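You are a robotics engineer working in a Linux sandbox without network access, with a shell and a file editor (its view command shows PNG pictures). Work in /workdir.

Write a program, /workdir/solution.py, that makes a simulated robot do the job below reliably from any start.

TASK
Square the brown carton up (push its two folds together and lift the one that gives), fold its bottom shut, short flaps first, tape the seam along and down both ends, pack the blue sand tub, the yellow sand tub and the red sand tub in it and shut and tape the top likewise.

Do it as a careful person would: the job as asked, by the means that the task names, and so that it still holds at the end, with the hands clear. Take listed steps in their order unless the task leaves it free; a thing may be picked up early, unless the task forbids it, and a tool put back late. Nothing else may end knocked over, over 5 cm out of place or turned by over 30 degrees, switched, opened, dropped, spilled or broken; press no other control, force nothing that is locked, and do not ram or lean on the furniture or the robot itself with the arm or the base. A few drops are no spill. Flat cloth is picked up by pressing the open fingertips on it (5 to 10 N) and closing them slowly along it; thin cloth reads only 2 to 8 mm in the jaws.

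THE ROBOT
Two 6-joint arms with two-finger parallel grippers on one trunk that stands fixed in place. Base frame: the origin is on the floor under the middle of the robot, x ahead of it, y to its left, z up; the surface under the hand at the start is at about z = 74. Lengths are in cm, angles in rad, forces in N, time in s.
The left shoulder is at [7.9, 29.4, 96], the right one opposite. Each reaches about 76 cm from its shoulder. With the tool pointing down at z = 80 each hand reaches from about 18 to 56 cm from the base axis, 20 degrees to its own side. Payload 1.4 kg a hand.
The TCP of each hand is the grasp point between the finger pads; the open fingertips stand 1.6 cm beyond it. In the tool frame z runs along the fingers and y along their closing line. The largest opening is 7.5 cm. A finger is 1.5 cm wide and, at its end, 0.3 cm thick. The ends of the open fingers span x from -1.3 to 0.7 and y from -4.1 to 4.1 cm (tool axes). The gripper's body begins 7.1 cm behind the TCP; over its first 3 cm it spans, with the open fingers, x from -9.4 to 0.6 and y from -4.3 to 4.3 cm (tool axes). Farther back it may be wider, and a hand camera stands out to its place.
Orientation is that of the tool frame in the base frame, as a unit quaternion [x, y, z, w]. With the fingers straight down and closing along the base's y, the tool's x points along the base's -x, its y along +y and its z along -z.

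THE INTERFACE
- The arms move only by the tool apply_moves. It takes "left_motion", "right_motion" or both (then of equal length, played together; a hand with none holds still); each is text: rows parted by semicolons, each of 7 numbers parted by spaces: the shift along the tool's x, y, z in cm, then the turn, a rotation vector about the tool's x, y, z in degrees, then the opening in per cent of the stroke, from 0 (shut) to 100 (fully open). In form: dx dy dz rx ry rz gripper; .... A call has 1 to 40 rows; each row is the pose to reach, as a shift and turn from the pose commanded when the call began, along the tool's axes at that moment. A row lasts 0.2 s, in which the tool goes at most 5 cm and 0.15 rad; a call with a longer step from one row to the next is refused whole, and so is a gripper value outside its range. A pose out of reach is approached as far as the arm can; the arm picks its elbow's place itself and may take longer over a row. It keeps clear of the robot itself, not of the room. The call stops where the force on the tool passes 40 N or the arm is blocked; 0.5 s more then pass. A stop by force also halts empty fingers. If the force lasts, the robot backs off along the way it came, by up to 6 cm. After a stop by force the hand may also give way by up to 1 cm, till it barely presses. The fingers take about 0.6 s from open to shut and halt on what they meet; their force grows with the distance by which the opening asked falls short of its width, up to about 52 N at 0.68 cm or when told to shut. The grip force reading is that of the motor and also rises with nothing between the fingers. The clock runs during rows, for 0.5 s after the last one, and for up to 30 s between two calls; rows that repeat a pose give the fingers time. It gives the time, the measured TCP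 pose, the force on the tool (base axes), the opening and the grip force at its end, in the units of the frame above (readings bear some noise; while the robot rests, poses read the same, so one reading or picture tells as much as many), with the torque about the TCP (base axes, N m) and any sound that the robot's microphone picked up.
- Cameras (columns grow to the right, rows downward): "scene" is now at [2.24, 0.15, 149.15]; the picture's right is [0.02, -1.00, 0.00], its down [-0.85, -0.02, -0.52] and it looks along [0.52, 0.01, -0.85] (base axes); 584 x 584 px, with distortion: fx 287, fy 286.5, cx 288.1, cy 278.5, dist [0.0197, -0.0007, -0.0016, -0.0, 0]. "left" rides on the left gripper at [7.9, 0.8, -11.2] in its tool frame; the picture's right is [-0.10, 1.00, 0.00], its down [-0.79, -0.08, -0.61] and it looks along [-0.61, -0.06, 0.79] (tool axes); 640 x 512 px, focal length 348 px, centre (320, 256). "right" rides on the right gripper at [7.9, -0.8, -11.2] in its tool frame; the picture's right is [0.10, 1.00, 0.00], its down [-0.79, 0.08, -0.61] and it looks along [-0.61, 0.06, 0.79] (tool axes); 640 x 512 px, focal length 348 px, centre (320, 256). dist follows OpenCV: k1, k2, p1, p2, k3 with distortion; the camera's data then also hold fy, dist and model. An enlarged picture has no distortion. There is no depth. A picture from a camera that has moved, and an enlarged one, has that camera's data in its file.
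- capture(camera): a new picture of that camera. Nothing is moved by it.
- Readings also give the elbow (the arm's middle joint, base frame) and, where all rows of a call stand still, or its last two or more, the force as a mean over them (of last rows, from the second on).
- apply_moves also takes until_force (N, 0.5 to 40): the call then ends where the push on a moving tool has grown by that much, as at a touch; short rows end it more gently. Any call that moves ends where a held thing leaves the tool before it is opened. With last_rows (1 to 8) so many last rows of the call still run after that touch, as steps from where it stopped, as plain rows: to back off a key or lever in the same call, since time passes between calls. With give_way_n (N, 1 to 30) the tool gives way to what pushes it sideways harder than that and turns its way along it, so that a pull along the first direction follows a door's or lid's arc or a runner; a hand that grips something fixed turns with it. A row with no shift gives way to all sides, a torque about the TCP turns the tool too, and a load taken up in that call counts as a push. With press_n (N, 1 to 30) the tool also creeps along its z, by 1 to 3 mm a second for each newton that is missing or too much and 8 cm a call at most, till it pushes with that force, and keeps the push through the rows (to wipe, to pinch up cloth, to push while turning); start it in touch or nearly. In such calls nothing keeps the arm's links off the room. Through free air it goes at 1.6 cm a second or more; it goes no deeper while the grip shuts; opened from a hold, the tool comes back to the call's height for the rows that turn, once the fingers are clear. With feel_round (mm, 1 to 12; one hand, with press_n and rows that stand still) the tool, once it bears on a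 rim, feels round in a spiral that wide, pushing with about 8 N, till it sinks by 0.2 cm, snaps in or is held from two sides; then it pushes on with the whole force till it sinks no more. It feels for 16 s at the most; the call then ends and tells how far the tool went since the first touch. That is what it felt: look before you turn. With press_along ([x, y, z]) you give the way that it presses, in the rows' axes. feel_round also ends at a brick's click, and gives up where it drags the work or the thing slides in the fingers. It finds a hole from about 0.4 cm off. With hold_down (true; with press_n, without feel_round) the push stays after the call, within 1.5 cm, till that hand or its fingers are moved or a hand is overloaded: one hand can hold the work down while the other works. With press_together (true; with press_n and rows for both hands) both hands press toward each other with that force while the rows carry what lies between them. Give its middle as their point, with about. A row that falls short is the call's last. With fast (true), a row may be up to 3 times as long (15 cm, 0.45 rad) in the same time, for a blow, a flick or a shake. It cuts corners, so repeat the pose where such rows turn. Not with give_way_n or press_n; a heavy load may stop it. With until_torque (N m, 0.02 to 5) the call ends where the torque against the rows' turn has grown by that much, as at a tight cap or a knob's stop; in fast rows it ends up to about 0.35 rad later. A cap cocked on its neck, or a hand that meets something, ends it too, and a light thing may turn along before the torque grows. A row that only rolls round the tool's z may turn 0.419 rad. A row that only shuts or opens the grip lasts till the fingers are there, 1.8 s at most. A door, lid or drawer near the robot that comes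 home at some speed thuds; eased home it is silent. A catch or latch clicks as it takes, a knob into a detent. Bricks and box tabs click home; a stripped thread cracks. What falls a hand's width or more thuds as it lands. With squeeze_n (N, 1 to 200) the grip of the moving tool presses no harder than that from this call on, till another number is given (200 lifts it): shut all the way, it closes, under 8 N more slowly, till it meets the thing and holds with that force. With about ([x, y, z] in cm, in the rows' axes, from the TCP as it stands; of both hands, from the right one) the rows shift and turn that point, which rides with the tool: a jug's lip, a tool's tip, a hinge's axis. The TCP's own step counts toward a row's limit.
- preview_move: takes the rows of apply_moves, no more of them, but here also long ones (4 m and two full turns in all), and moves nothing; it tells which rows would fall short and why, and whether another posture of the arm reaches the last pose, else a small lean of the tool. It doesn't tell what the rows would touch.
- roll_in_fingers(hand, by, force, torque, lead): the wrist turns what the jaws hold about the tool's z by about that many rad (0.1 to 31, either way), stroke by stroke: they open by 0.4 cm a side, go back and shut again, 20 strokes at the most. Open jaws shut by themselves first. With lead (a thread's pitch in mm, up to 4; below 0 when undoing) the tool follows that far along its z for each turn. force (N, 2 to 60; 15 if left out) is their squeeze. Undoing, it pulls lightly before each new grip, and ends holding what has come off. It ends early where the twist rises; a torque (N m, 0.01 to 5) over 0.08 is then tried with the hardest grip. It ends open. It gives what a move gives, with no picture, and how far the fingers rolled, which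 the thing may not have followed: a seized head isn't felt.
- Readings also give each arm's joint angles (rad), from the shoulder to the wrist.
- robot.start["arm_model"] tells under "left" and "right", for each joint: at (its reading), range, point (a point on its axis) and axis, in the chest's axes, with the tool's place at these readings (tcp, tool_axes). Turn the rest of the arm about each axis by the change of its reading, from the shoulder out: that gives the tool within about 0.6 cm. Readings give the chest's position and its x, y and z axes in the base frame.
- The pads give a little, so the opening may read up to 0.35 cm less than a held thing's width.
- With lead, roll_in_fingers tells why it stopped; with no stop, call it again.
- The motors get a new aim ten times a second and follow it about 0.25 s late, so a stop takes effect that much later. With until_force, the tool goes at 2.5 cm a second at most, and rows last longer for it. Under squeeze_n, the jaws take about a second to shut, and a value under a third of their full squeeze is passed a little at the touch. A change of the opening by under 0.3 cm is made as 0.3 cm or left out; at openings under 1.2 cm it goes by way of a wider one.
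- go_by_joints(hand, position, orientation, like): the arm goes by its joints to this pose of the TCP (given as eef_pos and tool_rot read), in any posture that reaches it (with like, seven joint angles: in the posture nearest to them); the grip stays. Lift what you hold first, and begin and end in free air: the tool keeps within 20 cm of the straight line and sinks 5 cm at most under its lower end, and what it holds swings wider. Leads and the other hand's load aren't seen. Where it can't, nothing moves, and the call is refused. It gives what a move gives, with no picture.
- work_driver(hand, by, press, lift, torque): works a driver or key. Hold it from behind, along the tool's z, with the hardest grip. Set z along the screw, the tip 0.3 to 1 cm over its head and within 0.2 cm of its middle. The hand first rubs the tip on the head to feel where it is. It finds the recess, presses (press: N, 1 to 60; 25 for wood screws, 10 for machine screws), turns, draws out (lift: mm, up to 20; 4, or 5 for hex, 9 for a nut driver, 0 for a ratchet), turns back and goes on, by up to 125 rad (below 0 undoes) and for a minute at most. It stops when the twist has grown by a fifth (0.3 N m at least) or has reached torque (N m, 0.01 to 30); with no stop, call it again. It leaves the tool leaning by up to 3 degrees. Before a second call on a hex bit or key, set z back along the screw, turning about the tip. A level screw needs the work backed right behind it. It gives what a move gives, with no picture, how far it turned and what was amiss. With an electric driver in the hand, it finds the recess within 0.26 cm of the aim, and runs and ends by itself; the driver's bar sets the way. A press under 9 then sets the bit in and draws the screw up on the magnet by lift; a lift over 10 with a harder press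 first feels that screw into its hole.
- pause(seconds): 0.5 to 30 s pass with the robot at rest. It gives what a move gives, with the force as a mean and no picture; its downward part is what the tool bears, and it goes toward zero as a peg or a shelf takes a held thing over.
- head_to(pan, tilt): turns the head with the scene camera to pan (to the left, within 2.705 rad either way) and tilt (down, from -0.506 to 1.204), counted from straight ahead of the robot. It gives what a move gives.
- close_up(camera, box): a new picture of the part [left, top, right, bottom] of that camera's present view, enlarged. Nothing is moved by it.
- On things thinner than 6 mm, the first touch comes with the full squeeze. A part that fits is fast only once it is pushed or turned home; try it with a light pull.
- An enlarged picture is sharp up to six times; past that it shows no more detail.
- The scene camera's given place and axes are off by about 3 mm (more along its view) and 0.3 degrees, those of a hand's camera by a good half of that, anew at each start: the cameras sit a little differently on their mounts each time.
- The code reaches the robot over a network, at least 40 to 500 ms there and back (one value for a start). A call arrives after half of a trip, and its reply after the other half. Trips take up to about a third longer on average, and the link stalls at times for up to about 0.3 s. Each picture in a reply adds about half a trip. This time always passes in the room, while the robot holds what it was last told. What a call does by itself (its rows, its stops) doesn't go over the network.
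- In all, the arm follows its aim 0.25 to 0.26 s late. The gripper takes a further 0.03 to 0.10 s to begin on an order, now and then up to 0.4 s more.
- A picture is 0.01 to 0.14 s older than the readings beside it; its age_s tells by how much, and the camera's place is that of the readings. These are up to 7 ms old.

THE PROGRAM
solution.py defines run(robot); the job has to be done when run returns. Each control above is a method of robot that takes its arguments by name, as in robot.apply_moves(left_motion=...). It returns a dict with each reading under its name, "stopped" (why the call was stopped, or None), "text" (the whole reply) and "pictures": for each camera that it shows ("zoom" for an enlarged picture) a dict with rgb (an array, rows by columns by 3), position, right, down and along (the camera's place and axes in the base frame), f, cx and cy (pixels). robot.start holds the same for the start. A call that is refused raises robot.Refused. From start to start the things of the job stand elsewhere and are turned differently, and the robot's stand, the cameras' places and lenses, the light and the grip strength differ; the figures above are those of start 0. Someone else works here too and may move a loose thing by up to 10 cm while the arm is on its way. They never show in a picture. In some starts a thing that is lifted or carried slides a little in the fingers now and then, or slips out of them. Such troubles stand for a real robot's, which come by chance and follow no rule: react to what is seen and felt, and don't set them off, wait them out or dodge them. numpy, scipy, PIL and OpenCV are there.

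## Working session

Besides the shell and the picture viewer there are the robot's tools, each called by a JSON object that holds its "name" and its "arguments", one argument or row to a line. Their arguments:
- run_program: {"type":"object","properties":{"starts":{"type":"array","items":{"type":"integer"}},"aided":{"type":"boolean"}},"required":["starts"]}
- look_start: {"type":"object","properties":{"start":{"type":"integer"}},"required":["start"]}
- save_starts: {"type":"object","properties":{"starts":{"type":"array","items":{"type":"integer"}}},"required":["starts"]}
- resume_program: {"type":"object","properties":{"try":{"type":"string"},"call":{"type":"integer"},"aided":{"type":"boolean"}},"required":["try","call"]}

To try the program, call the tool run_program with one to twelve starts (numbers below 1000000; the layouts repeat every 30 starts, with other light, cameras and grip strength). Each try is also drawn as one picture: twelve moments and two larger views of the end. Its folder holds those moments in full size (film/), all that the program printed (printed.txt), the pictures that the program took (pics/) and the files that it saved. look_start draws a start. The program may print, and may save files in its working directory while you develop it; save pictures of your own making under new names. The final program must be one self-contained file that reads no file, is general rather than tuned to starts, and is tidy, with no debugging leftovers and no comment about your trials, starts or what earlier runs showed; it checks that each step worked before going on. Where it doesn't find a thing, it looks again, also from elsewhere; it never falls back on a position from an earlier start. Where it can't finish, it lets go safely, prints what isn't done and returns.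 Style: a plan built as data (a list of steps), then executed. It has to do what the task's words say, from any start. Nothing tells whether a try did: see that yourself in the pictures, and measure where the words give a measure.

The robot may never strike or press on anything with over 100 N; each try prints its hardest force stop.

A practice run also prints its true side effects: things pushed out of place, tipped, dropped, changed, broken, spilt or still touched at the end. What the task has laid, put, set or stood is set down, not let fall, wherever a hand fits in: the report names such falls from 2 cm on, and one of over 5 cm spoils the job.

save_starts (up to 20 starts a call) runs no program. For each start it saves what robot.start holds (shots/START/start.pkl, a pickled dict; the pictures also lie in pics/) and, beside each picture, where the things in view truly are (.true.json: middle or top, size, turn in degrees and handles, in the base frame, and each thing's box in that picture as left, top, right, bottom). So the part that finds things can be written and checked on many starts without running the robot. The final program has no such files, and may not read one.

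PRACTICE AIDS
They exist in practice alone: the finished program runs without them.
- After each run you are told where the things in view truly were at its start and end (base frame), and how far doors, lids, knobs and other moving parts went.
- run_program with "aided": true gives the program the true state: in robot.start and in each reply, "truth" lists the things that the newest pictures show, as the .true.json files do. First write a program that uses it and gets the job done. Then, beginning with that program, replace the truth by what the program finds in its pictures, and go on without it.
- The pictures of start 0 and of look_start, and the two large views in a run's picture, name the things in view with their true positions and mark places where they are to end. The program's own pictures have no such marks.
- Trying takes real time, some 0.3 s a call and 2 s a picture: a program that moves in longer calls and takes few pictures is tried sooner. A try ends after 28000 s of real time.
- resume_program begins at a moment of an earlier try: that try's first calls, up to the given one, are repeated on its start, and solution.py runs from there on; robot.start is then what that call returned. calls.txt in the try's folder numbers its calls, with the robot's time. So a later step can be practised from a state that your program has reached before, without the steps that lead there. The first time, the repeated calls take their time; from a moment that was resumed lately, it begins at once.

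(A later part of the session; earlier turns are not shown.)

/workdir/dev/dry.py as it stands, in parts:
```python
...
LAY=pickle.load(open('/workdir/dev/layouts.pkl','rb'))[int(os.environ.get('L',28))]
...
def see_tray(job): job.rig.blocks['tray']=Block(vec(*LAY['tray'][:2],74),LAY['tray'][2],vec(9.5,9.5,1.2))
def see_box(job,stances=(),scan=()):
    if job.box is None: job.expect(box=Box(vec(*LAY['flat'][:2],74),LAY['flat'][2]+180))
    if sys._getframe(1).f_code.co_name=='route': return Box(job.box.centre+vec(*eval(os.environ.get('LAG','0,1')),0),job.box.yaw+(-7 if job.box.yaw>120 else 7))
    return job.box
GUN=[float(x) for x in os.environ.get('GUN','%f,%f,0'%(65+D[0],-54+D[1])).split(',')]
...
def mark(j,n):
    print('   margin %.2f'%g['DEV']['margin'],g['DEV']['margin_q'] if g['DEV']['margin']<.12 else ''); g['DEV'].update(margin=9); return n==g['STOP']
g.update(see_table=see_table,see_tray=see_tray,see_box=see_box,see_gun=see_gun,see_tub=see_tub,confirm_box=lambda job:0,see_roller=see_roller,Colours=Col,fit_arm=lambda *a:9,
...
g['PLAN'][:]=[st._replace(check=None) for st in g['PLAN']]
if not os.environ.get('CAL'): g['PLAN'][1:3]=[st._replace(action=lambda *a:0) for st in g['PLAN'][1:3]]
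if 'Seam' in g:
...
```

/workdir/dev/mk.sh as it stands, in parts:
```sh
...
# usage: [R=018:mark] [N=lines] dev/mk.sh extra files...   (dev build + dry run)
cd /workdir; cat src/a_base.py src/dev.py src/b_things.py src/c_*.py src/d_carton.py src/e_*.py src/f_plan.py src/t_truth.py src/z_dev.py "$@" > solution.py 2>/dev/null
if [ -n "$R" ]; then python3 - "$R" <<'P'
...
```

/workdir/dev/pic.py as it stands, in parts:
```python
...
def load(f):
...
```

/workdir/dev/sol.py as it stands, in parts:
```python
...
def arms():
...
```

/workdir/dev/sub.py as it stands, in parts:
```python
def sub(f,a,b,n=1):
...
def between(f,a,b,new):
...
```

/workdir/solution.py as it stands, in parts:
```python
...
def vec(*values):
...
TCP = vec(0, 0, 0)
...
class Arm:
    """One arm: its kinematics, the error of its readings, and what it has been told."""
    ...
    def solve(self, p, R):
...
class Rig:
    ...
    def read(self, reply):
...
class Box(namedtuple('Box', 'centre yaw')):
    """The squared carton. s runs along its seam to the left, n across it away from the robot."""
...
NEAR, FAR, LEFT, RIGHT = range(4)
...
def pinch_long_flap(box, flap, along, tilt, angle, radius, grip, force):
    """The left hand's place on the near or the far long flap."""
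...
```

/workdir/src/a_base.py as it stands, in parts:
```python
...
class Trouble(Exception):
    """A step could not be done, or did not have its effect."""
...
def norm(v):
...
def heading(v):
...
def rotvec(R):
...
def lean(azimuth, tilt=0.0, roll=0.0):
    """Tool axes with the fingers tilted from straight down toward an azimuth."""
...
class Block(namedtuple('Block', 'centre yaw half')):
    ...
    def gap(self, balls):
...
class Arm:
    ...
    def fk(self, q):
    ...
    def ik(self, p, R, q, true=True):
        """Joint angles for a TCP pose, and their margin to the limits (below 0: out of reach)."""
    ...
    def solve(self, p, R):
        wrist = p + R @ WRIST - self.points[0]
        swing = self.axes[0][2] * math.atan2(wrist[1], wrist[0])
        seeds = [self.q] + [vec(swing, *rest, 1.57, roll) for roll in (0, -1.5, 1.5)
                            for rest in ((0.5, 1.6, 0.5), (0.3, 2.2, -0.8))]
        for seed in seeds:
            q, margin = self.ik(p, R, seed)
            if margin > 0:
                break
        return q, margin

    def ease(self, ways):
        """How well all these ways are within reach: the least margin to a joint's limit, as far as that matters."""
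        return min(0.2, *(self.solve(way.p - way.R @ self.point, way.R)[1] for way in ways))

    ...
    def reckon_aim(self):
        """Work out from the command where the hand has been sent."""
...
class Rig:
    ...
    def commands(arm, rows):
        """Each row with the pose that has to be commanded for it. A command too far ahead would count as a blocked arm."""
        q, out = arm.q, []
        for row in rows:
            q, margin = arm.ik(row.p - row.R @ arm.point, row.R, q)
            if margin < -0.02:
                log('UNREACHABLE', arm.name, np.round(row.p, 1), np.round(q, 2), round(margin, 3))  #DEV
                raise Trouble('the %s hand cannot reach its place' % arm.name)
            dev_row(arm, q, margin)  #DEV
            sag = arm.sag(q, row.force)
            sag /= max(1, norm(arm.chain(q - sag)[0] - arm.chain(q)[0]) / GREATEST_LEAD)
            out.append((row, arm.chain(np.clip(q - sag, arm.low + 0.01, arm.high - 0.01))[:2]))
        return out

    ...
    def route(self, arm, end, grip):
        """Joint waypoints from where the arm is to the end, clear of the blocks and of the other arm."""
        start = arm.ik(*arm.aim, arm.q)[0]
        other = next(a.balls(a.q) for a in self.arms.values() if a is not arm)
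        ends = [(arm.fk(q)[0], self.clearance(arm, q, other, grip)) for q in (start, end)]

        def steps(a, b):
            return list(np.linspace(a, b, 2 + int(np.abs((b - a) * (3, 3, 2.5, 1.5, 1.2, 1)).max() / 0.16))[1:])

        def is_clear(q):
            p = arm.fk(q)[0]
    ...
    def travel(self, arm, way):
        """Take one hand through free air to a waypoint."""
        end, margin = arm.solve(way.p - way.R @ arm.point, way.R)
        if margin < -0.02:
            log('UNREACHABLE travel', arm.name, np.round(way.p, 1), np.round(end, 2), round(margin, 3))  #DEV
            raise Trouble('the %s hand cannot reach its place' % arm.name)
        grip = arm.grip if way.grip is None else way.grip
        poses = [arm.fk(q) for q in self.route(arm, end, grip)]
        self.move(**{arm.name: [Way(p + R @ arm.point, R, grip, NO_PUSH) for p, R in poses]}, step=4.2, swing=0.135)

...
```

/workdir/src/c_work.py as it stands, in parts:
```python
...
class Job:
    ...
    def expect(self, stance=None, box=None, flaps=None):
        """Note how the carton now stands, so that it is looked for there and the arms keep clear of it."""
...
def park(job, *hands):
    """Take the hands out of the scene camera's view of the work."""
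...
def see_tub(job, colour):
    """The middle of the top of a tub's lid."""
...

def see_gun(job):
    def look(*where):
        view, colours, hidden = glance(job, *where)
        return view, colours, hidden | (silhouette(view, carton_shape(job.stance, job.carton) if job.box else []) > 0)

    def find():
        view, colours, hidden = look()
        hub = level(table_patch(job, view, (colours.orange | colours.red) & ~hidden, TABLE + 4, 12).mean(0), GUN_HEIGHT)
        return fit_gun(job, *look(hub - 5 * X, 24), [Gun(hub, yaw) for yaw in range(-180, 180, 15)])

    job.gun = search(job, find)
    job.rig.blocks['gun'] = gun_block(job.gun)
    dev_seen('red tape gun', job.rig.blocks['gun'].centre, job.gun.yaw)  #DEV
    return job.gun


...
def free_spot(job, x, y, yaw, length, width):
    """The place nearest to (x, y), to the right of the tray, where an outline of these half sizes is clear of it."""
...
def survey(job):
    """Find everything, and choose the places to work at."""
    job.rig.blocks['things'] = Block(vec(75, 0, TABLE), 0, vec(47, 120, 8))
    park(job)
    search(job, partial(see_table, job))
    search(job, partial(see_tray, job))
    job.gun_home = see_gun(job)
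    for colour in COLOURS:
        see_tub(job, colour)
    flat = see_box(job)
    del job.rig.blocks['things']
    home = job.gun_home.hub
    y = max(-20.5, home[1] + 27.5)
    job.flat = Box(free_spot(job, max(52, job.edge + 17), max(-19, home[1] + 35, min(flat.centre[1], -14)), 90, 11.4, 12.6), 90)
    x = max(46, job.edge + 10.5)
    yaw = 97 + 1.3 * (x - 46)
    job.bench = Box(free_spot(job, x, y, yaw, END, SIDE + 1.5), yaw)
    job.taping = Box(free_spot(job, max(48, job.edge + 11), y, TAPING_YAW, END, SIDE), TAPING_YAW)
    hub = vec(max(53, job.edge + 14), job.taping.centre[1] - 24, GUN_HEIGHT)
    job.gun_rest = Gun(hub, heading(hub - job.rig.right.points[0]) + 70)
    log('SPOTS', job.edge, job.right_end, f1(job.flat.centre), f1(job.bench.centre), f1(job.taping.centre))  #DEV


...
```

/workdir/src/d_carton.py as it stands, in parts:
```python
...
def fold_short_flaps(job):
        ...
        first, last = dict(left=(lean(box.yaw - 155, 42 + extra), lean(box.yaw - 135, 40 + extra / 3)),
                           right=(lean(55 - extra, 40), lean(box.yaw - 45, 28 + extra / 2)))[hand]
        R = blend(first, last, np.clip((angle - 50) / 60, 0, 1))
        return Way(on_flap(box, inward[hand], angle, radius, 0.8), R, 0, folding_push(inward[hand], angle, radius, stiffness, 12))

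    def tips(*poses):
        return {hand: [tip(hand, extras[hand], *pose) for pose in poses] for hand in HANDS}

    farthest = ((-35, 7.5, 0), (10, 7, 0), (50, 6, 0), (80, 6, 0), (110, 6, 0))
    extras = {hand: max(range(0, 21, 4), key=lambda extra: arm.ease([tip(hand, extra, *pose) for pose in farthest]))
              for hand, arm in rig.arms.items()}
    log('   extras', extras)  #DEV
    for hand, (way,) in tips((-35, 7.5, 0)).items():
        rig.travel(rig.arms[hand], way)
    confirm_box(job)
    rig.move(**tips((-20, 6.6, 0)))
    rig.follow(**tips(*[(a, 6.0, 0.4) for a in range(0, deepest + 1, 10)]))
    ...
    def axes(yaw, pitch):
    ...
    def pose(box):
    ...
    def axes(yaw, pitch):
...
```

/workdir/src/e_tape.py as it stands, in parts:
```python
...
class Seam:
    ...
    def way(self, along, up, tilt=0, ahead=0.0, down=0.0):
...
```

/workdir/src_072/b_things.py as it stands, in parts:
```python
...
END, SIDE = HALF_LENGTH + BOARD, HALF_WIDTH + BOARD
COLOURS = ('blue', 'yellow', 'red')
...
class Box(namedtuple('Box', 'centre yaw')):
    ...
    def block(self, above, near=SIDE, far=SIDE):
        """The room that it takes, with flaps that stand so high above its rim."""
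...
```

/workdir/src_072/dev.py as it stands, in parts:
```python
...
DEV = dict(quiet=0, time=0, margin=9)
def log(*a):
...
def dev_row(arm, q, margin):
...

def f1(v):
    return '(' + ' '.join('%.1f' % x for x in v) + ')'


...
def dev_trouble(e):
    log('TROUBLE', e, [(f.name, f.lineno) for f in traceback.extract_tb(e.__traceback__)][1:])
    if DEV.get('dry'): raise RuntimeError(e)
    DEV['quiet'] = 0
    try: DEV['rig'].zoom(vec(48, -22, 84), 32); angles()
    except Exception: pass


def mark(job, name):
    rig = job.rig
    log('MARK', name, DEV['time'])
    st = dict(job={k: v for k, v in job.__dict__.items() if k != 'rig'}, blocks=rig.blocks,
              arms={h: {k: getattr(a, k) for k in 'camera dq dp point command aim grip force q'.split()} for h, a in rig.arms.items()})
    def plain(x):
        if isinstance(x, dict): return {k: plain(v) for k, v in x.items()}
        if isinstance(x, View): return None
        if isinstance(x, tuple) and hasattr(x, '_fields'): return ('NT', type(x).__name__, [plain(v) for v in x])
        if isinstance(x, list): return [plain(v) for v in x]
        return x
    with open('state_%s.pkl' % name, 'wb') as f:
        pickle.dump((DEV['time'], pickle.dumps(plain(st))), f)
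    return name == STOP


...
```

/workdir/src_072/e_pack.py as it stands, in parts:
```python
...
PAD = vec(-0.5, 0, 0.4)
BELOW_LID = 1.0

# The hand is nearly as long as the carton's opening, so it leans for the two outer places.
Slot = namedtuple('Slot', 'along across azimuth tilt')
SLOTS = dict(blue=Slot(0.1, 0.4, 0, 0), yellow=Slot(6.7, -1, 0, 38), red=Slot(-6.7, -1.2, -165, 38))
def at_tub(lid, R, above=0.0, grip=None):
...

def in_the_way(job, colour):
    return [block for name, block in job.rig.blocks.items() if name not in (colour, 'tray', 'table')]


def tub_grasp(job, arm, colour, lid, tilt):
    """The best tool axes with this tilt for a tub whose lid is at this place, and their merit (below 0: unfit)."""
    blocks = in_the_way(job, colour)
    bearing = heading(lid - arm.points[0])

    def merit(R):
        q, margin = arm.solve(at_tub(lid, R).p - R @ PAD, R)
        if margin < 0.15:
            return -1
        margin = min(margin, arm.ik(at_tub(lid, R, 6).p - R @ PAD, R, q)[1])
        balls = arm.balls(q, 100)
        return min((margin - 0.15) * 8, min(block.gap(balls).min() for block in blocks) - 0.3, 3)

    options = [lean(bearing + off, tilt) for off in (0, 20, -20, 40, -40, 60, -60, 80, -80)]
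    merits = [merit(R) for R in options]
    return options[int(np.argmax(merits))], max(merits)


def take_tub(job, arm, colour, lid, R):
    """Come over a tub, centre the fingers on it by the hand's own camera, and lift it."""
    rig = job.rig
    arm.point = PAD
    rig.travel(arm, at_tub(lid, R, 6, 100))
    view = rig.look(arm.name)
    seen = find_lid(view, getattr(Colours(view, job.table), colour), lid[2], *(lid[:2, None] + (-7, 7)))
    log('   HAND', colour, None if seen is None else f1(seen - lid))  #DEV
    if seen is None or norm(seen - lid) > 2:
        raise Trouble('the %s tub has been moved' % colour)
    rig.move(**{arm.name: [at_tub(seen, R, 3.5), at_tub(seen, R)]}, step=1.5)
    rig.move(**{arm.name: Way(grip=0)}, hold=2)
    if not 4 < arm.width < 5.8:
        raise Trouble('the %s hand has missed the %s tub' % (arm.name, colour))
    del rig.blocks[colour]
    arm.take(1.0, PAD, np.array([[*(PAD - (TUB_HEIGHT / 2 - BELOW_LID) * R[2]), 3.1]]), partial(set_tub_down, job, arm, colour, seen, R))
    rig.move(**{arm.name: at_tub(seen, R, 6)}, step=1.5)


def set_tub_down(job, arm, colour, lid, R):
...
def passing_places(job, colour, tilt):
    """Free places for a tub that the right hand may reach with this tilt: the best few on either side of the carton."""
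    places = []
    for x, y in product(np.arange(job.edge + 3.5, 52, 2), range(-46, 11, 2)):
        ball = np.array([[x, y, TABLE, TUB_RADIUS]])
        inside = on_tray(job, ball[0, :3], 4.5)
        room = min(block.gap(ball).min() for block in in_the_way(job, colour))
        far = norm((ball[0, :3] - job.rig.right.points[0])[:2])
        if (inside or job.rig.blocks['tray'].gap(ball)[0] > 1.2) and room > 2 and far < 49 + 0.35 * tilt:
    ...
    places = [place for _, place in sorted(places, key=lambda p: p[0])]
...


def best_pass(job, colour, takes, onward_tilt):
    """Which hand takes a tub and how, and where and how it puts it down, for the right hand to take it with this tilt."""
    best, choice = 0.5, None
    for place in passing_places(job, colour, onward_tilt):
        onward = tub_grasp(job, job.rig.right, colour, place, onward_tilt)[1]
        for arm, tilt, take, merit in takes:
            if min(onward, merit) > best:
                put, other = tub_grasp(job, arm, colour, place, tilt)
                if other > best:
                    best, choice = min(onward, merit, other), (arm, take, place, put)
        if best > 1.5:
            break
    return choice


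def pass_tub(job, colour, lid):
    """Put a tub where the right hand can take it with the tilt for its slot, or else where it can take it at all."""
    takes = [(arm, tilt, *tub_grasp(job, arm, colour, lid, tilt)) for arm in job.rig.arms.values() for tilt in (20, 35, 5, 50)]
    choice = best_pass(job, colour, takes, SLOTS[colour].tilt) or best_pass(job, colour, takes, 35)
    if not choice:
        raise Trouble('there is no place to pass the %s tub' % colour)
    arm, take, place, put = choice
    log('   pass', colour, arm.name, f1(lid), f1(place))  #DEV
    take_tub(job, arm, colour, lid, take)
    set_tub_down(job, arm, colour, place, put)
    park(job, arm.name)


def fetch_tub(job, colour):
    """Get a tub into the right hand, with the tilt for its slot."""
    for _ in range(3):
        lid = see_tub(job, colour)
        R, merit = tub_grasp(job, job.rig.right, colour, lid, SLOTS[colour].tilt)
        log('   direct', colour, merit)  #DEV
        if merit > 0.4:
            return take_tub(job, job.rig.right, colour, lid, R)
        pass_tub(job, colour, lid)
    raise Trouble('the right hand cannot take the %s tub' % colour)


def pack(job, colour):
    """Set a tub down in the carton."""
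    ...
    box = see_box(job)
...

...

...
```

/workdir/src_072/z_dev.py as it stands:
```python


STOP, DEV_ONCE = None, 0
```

View /workdir/runs/077_start23/film.png

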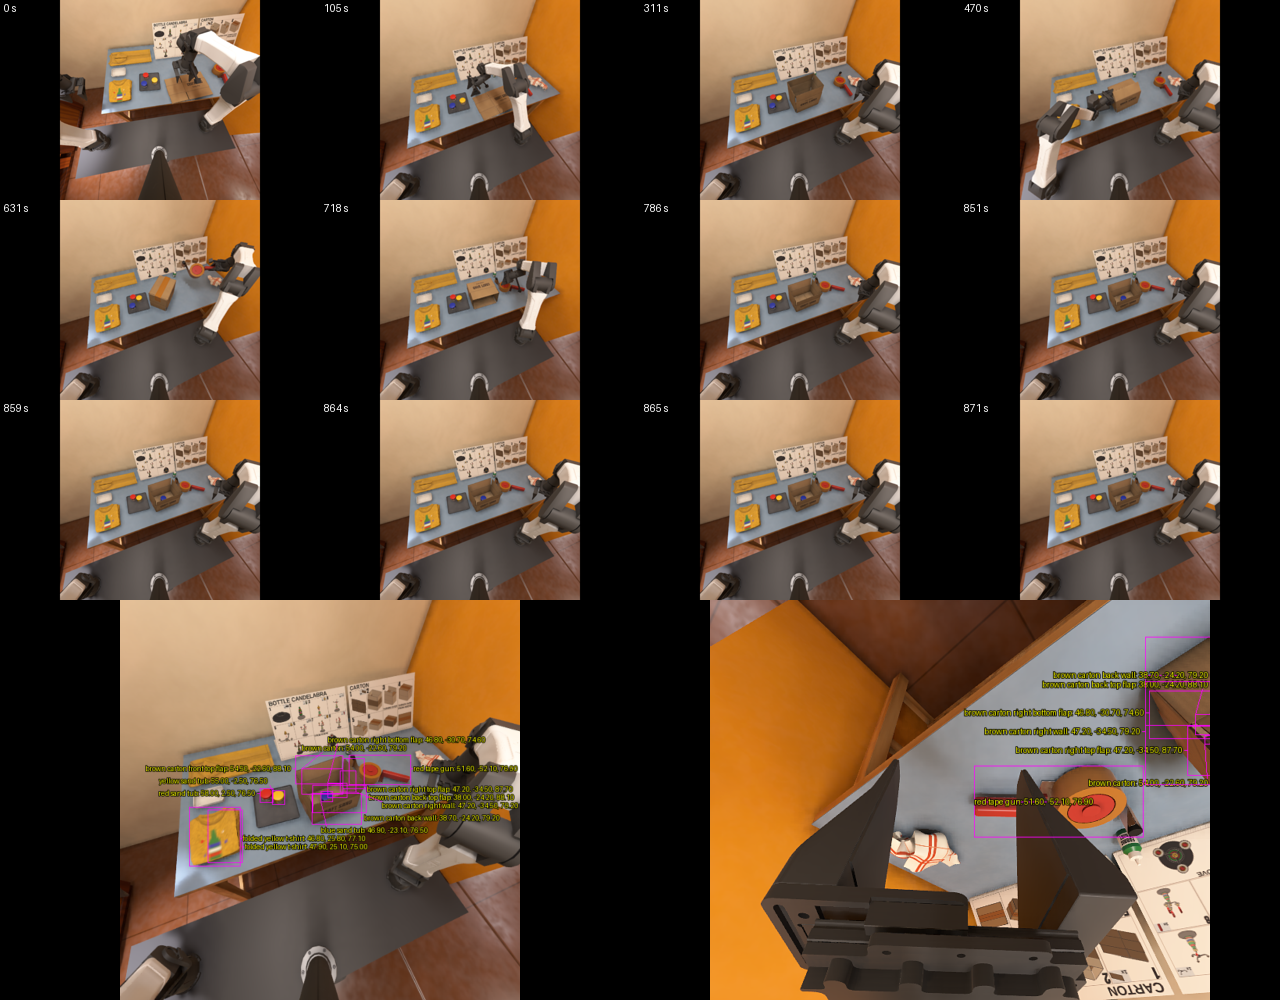

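```bash
cd /workdir; cat > tmp/q.py <<'E'
import pickle,numpy as np
g={'__name__':'lib'}; exec(open('solution.py').read(),g); globals().update({k:v for k,v in g.items() if k[:2]!='__'})
st=pickle.load(open('shots/28/start.pkl','rb'))
a=Arm('left',st['arm_model']['left'],vec(0,0,96)); a.point=TCP
for zc in (79.4,86.65):
  for (x,y) in ((46,-11.3),(46,-16),(46,-22),(50.5,-15.5),(50.5,-24)):
    out=[]
    for yaw in (88,94,100,106):
        box=Box(vec(x,y,zc),yaw); r=[]
        for flap,al,rad in ((NEAR,9,6.2),(FAR,9.5,4.8)):
          for tilt in (76,) if flap==NEAR else (64,70,76):
            a.q=a.q0; m=[]
            for ang in (-5,15,30,45,60,75,84):
                w=pinch_long_flap(box,flap,al,tilt,ang,rad,0,0); q,mm=a.solve(w.p,w.R); a.q=q; m.append(mm)
            r.append('%3.0f'%(100*min(m)))
        out.append('y%d:'%yaw+' '.join(r))
    print(zc,x,y,' | '.join(out))
E
./py tmp/q.py; grep -h 'CAL ' runs/077*/log.txt | cut -c1-60 | awk 'NR%2==0'
```

```text
79.4 46 -11.3 y88:  4   3   5   7 | y94: 15  -3  -3  -1 | y100: 27  -9 -10  -9 | y106: 23 -13 -16 -17
79.4 46 -16 y88: 13  12  13  14 | y94: 24   7   6   7 | y100: 36   3   2   1 | y106: 29   1  -2  -4
79.4 46 -22 y88: 22 -52  24  25 | y94: 34  20  19  19 | y100: 47  18  16  15 | y106: 39  17  13  11
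79.4 50.5 -15.5 y88:  8 -58 -66  27 | y94: 19  18  19  20 | y100: 31  14  13  13 | y106: 43  11   9   8
79.4 50.5 -24 y88: -9 -72 -73 -68 | y94: 33 -71 -50  34 | y100: 45  26  32  31 | y106: 58  32  29  27
86.65 46 -11.3 y88:  4  24  25  26 | y94: 15  19  19  20 | y100: 27  16  15  14 | y106: 39  13  11  10
86.65 46 -16 y88: 13 -38  31  32 | y94: 24  27  26  26 | y100: 36  24  22  21 | y106: 45  22  20  18
86.65 46 -22 y88: 22 -26 -51  42 | y94: 34  29  37  36 | y100: 47  36  34  32 | y106: 54  35  32  30
86.65 50.5 -15.5 y88:  8 -106 -86 -34 | y94: 19 -17  32  37 | y100: 31  33  32  31 | y106: 43  30  28  27
86.65 50.5 -24 y88: 21 -78 -67 -70 | y94: 33 -95 -61 -27 | y100: 45 -22  31  46 | y106: 58  42  45  43
   CAL left [-1.8  0.4  0.8 -1.4 -0.9  1.7] [-1.67 -0.13  0.
   CAL right [ 0.2 -0.6  0.9 -0.6  0.1  1. ] [ 0.07 -0.17  0
   CAL left [-0.3  0.7  0.9 -0.6  0.7  1.2] [-1.06  0.16  0.
   CAL right [-0.6  0.1  0.3 -1.9 -1.1 -0.4] [-1.63  0.04  0
   CAL left [ 0.1  0.5  0.7  2.7  3.3 -1.2] [ 0.74  0.    0.
   CAL right [-0.5 -0.4  0.4  2.3 -1.6 -2.4] [ 1.13  0.31 -0
   CAL left [-0.4 -0.4  1.2 -0.7  2.2 -0.2] [ 0.54 -0.28 -0.
   CAL right [-0.5 -1.2  1.1  1.8  0.6 -0.3] [ 2.29  0.5  -0
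```

```bash
cd /workdir; cat > tmp/e.py <<'E'
from sub import *
sub('a_base.py','''    def ease(self, ways):''','''    def closest(self, p, R, q):
        """Joint angles for a TCP pose. Near the joints' limits the working point keeps its place, and the tool turns a little."""
        q, margin = self.ik(p, R, q)
        low, high = self.low + (0.03, 0.03, 0.12, 0.03, 0.03, 0.03), self.high - 0.03
        if margin > 0 and (low < q).all() and (q < high).all():
            return q

        def misses(q):
            p1, R1 = self.fk(q)
            return np.r_[p1 - p + (R1 - R) @ self.point, 5 * rotvec(R1 @ R.T)]

        fit = least_squares(misses, np.clip(q, low + 1e-6, high - 1e-6), bounds=(low, high))
        dev_closest(self, p, fit)  #DEV
        if norm(fit.fun) > 1.25:
            raise Trouble('the %s hand cannot reach its place' % self.name)
        return fit.x

    def ease(self, ways):''')
between('a_base.py','''            q, margin = arm.ik(row.p - row.R @ arm.point, row.R, q)
''','''            sag = arm.sag''','''            q = arm.closest(row.p - row.R @ arm.point, row.R, q)
            dev_row(arm, q, min((q - arm.low).min(), (arm.high - q).min()))  #DEV
''')
between('a_base.py','''        end, margin = arm.solve(way.p''','''        grip = arm.grip if way''','''        p = way.p - way.R @ arm.point
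        end = arm.closest(p, way.R, arm.solve(p, way.R)[0])
''')
sub('a_base.py',"start = arm.ik(*arm.aim, arm.q)[0]","start = arm.closest(*arm.aim, arm.q)")
between('a_base.py','''        for seed in seeds:''','''    def closest''','''        best = None
        for seed in seeds:
            best = max(filter(None, (best, self.ik(p, R, seed))), key=lambda found: found[1])
            if best[1] > 0:
                break
        return best

''')
sub('dev.py','def f1(v):','''def dev_closest(arm, p, fit):
    a = math.degrees(norm(fit.fun[3:]) / 5)
    if a > DEV.get('bent', (0,))[0]: DEV['bent'] = (round(a, 1), arm.name[0], f1(p), np.round(fit.x, 2).tolist())


def f1(v):''')
sub('dev.py',"    log('MARK', name, DEV['time'])\n","    log('MARK', name, DEV['time'])\n    if DEV.get('bent', (0,))[0] > 1: log('   BENT', *DEV['bent'])\n    DEV['bent'] = (0,)\n")
sub('dev.py',"    if DEV.get('dry'): raise","    log('   BENT', *DEV.pop('bent', ()))\n    if DEV.get('dry'): raise")
sub('c_work.py',"job.bench = Box(free_spot(job, x, y,","job.bench = Box(free_spot(job, max(x, 51.1 + y / 4), y,")
sub('d_carton.py',"(80, 6, 0), (110, 6, 0))","(80, 8, 0), (110, 8, 0))")
between('e_pack.py','def in_the_way','def take_tub','''def in_the_way(job, colour):
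    return {name: block for name, block in job.rig.blocks.items() if name not in (colour, 'tray', 'table')}


def tub_grasp(job, arm, colour, lid, tilt):
    """The merit of the best tool axes with this tilt for a tub whose lid is at this place, and those axes.

    Below 0 the fingers brush another tub or the arm is near a limit; UNFIT cannot be done at all.
    """
    blocks = in_the_way(job, colour)
    bearing = heading(lid - arm.points[0])

    def merit(R):
        q, margin = arm.solve(at_tub(lid, R).p - R @ PAD, R)
        if margin < 0.05:
            return UNFIT
        margin = min(margin, arm.ik(at_tub(lid, R, 6).p - R @ PAD, R, q)[1])
        balls = arm.balls(q, 100)
        gaps = [(block.gap(balls).min(), name in COLOURS) for name, block in blocks.items()]
        return max(UNFIT, min(3, (margin - 0.15) * 8, *(gap - 0.3 if soft or gap > 0.3 else UNFIT for gap, soft in gaps)))

    options = [lean(bearing + off, tilt) for off in sorted(range(-90, 91, 15), key=abs)]
    return max(((merit(R), R) for R in options), key=lambda option: option[0])


''')
sub('e_pack.py',"BELOW_LID = 1.0\n","BELOW_LID = 1.0\nUNFIT, EASY = -1.3, 0.5\n")
sub('e_pack.py',"for block in in_the_way(job, colour))","for block in in_the_way(job, colour).values())")
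between('e_pack.py','def best_pass','def pack(','''def best_pass(job, colour, takes, onward_tilt):
    """The merit of the best way to put a tub where the right hand can take it with this tilt, and that way."""
    best, choice = UNFIT, None
    enough = min(1.5, max(merit for _, _, merit, _ in takes))
    for place in passing_places(job, colour, onward_tilt):
        if best >= enough:
            break
        onward = tub_grasp(job, job.rig.right, colour, place, onward_tilt)[0]
        for arm, tilt, merit, take in takes:
            if min(onward, merit) > best:
                other, put = tub_grasp(job, arm, colour, place, tilt)
                if other > best:
                    best, choice = min(onward, merit, other), (arm, take, place, put)
    return best, choice


def fetch_tub(job, colour):
    """Get a tub into the right hand, with the tilt for its slot. Where that is not easy, it is first put elsewhere."""
    right, tilt = job.rig.right, SLOTS[colour].tilt
    for passes in range(3):
        lid = see_tub(job, colour)
        direct, R = tub_grasp(job, right, colour, lid, tilt)
        log('   direct', colour, direct)  #DEV
        merit = UNFIT
        if direct < EASY - passes:
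            takes = [(arm, t, *tub_grasp(job, arm, colour, lid, t)) for arm in job.rig.arms.values() for t in (20, 35, 5, 50)]
            merit, choice = best_pass(job, colour, takes, tilt)
            if max(merit, direct) == UNFIT:
                merit, choice = best_pass(job, colour, takes, 35)
        if max(merit, direct) == UNFIT:
            break
        if direct >= merit:
            return take_tub(job, right, colour, lid, R)
        arm, take, place, put = choice
        log('   pass', colour, arm.name, f1(lid), f1(place), merit)  #DEV
        take_tub(job, arm, colour, lid, take)
        set_tub_down(job, arm, colour, place, put)
        park(job, arm.name)
    raise Trouble('the right hand cannot take the %s tub' % colour)


''')
s=open('/workdir/dev/dry.py').read()
s=s.replace("def see_box(job,stances=(),scan=()):\n","""RNG=np.random.default_rng(int(os.environ.get('SEED',0))); NOISE=float('SEED' in os.environ)
if NOISE:
    for c in LAY['tubs']:
        if RNG.random()<.3:
            for _ in range(50):
                p=np.array(LAY['tubs'][c][:2])+RNG.uniform(3,10)*g['toward'](RNG.uniform(0,360))[:2]
                if min(np.hypot(*(p-np.array(LAY['tubs'][o][:2]))) for o in LAY['tubs'] if o!=c)>5.5 and np.abs((p-LAY['tray'][:2])@g['turn'](Z,LAY['tray'][2])[:2,:2]).max()<7: LAY['tubs'][c]=vec(*p,76); break
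    def noisy(f,dyaw,sd):
        def h(job,*a):
            f(job,*a); job.expect(box=Box(job.box.centre+vec(*RNG.normal(0,sd,2),0),job.box.yaw+RNG.normal(dyaw,2.5)))
        return h
    def cal(job,hand):
        a=job.rig.arms[hand]; a.dq=np.radians(RNG.normal(0,1,6)*(.8,.8,.8,2.5,2.5,2.5)); a.dp=RNG.normal(0,1,3)*(1.2,.5,.5); a.reckon_aim()
    NY={'square':(0,.7),'stand':(-3,.9),'swivel':(0,.9),'lay_down':(0,1.3),'fold_long_flap':(0,.3)}
    g['PLAN'][:]=[st._replace(action=noisy(st.action,*NY[st.action.__name__])) if st.action.__name__ in NY else st for st in g['PLAN']]
def see_box(job,stances=(),scan=()):
""")
s=s.replace("st._replace(action=lambda *a:0) for st","st._replace(action=cal if NOISE else lambda *a:0) for st")
s=s.replace("g['DEV'].update(margin=9); return","print('   BENT',*g['DEV']['bent']) if g['DEV'].get('bent',(0,))[0]>3 else 0; g['DEV'].update(margin=9,bent=(0,)); return")
s=s.replace("def see_gun(job):","if NOISE and 'GUN' not in os.environ: GUN=[GUN[0]+RNG.normal(0,1.5),GUN[1]+RNG.normal(0,1.5),RNG.normal(-3,5)]\ndef see_gun(job):")
open('/workdir/dev/dry.py','w').write(s)
E
./py tmp/e.py; cat > dev/mc.sh <<'E'
#!/bin/bash
# Monte Carlo dry runs: dev/mc.sh first last  (layout = seed % 30); prints only troubles
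cd /workdir; mkdir -p /tmp/mc; seq $1 $2 | xargs -P$(nproc) -I{} bash -c 'SEED={} L=$(({} % 30)) ./py dev/dry.py > /tmp/mc/{}.txt 2>&1'
for s in $(seq $1 $2); do awk -v s=$s -v B=${B:-6} '/^==/{n=$2} /BENT/&&$2>B{o=o" ["n": "$0"]"} /^DRY FAIL|Error/{o=o" ["n": "$0"]"} /arms gap/&&$3<1.2&&!/DRY/{if(!(n in g))o=o" ["n": gap "$3" "$4"]";g[n]=1} END{if(o)print s":"o}' /tmp/mc/$s.txt | sed 's/  */ /g' | cut -c1-420; done
E
chmod +x dev/mc.sh; nproc; dev/mk.sh; time dev/mc.sh 0 29
```

```text
2
The carton is packed and taped.
DRY OK arms gap 1.7 time 897 cpu 23.8
real	6m8.115s
user	11m18.219s
sys	0m2.159s
```

```bash
cd /workdir && tail -qn1 /tmp/mc/*.txt | sort | uniq -c | head -40; wc -l src/*.py solution.py; cat tmp/o.py; cat dev/mk.sh dev/cat.sh dev/lg.sh
```

```text
      1 DRY OK arms gap 1.7 time 871 cpu 19.6
      1 DRY OK arms gap 1.7 time 883 cpu 18.4
      1 DRY OK arms gap 1.7 time 893 cpu 24.6
      1 DRY OK arms gap 1.7 time 899 cpu 24.1
      1 DRY OK arms gap 1.7 time 902 cpu 23.8
      1 DRY OK arms gap 1.7 time 905 cpu 22.8
      1 DRY OK arms gap 1.7 time 906 cpu 17.5
      1 DRY OK arms gap 1.7 time 910 cpu 18.8
      1 DRY OK arms gap 1.7 time 910 cpu 22.9
      1 DRY OK arms gap 1.7 time 910 cpu 26.1
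      1 DRY OK arms gap 1.7 time 911 cpu 18.3
      1 DRY OK arms gap 1.7 time 921 cpu 22.3
      1 DRY OK arms gap 1.7 time 922 cpu 15.7
      1 DRY OK arms gap 1.7 time 922 cpu 22.1
      1 DRY OK arms gap 1.7 time 923 cpu 31.4
      1 DRY OK arms gap 1.7 time 924 cpu 15.0
      1 DRY OK arms gap 1.7 time 924 cpu 22.9
      1 DRY OK arms gap 1.7 time 927 cpu 23.2
      1 DRY OK arms gap 1.7 time 928 cpu 22.4
      1 DRY OK arms gap 1.7 time 928 cpu 27.8
      1 DRY OK arms gap 1.7 time 931 cpu 25.4
      1 DRY OK arms gap 1.7 time 931 cpu 26.3
      1 DRY OK arms gap 1.7 time 932 cpu 15.4
      1 DRY OK arms gap 1.7 time 934 cpu 35.2
      1 DRY OK arms gap 1.7 time 935 cpu 23.1
      1 DRY OK arms gap 1.7 time 935 cpu 23.9
      1 DRY OK arms gap 1.7 time 938 cpu 16.7
      1 DRY OK arms gap 1.7 time 946 cpu 24.5
      1 DRY OK arms gap 1.7 time 957 cpu 36.0
      1 DRY OK arms gap 2.2 time 893 cpu 32.5
   498 src/a_base.py
    49 src/b_things.py
   189 src/c_see.py
    82 src/c_true.py
   303 src/c_work.py
   395 src/d_carton.py
   107 src/dev.py
   167 src/e_pack.py
   262 src/e_tape.py
   115 src/f_plan.py
    61 src/t_truth.py
     3 src/z_dev.py
  2231 solution.py
  4462 total
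STOP, DEV_ONCE = None, 3
#!/bin/bash
# usage: [R=018:mark] [N=lines] dev/mk.sh extra files...   (dev build + dry run)
cd /workdir; cat src/a_base.py src/dev.py src/b_things.py src/c_*.py src/d_carton.py src/e_*.py src/f_plan.py src/t_truth.py src/z_dev.py "$@" > solution.py 2>/dev/null
if [ -n "$R" ]; then python3 - "$R" <<'P'
import sys,glob,pickle
t,m=sys.argv[1].split(':')
d=sorted(glob.glob('runs/%s*'%t))[0]
tm,st=pickle.load(open('%s/state_%s.pkl'%(d,m),'rb'))
calls=[l.split() for l in open(d+'/calls.txt') if l.split() and l.split()[0].isdigit()]
c=[int(l[0]) for l in calls if float(l[1])<=tm+0.051][-1]
open('solution.py','a').write('\nRESUME = %r\nRESUME_AT = %r\n'%(st,m))
print('resume try',d[5:],'call',c)
P
fi
python3 -m py_compile solution.py
./py dev/dry.py 2>&1 | cut -c1-400 | tail -${N:-2}
#!/bin/bash
cd /workdir; cat src/a_base.py src/dev.py src/b_things.py src/c_*.py src/d_carton.py src/e_*.py src/f_plan.py src/t_truth.py src/z_dev.py "$@" > solution.py 2>/dev/null; python3 -m py_compile solution.py
#!/bin/bash
# compact log of a run: dev/lg.sh 069[_start5] [from-step] [to-step]
cd /workdir; f=$(ls -d runs/$1*|head -1)/log.txt
awk -v a=${2:-0} -v b=${3:-99} '/^==/{n=$2} n>=a&&n<=b' $f | grep -v '^   F \|^MARK\|(22.0 42.0 97.0)\|(20.0 -50.0 97.0)' | sed 's/\([ =]\)-0\.0\b/\10/g; s/\([ (]\)-\?0\.0\([ )]\)/\10\2/g' | awk '/^   BOX/{b=$0; if(last=="B"){skip=1;next}} /^   ANG/{if(skip){skip=0;next}} /^==/{print;last="B";next} {last="";print}' | cut -c1-${W:-220}
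```

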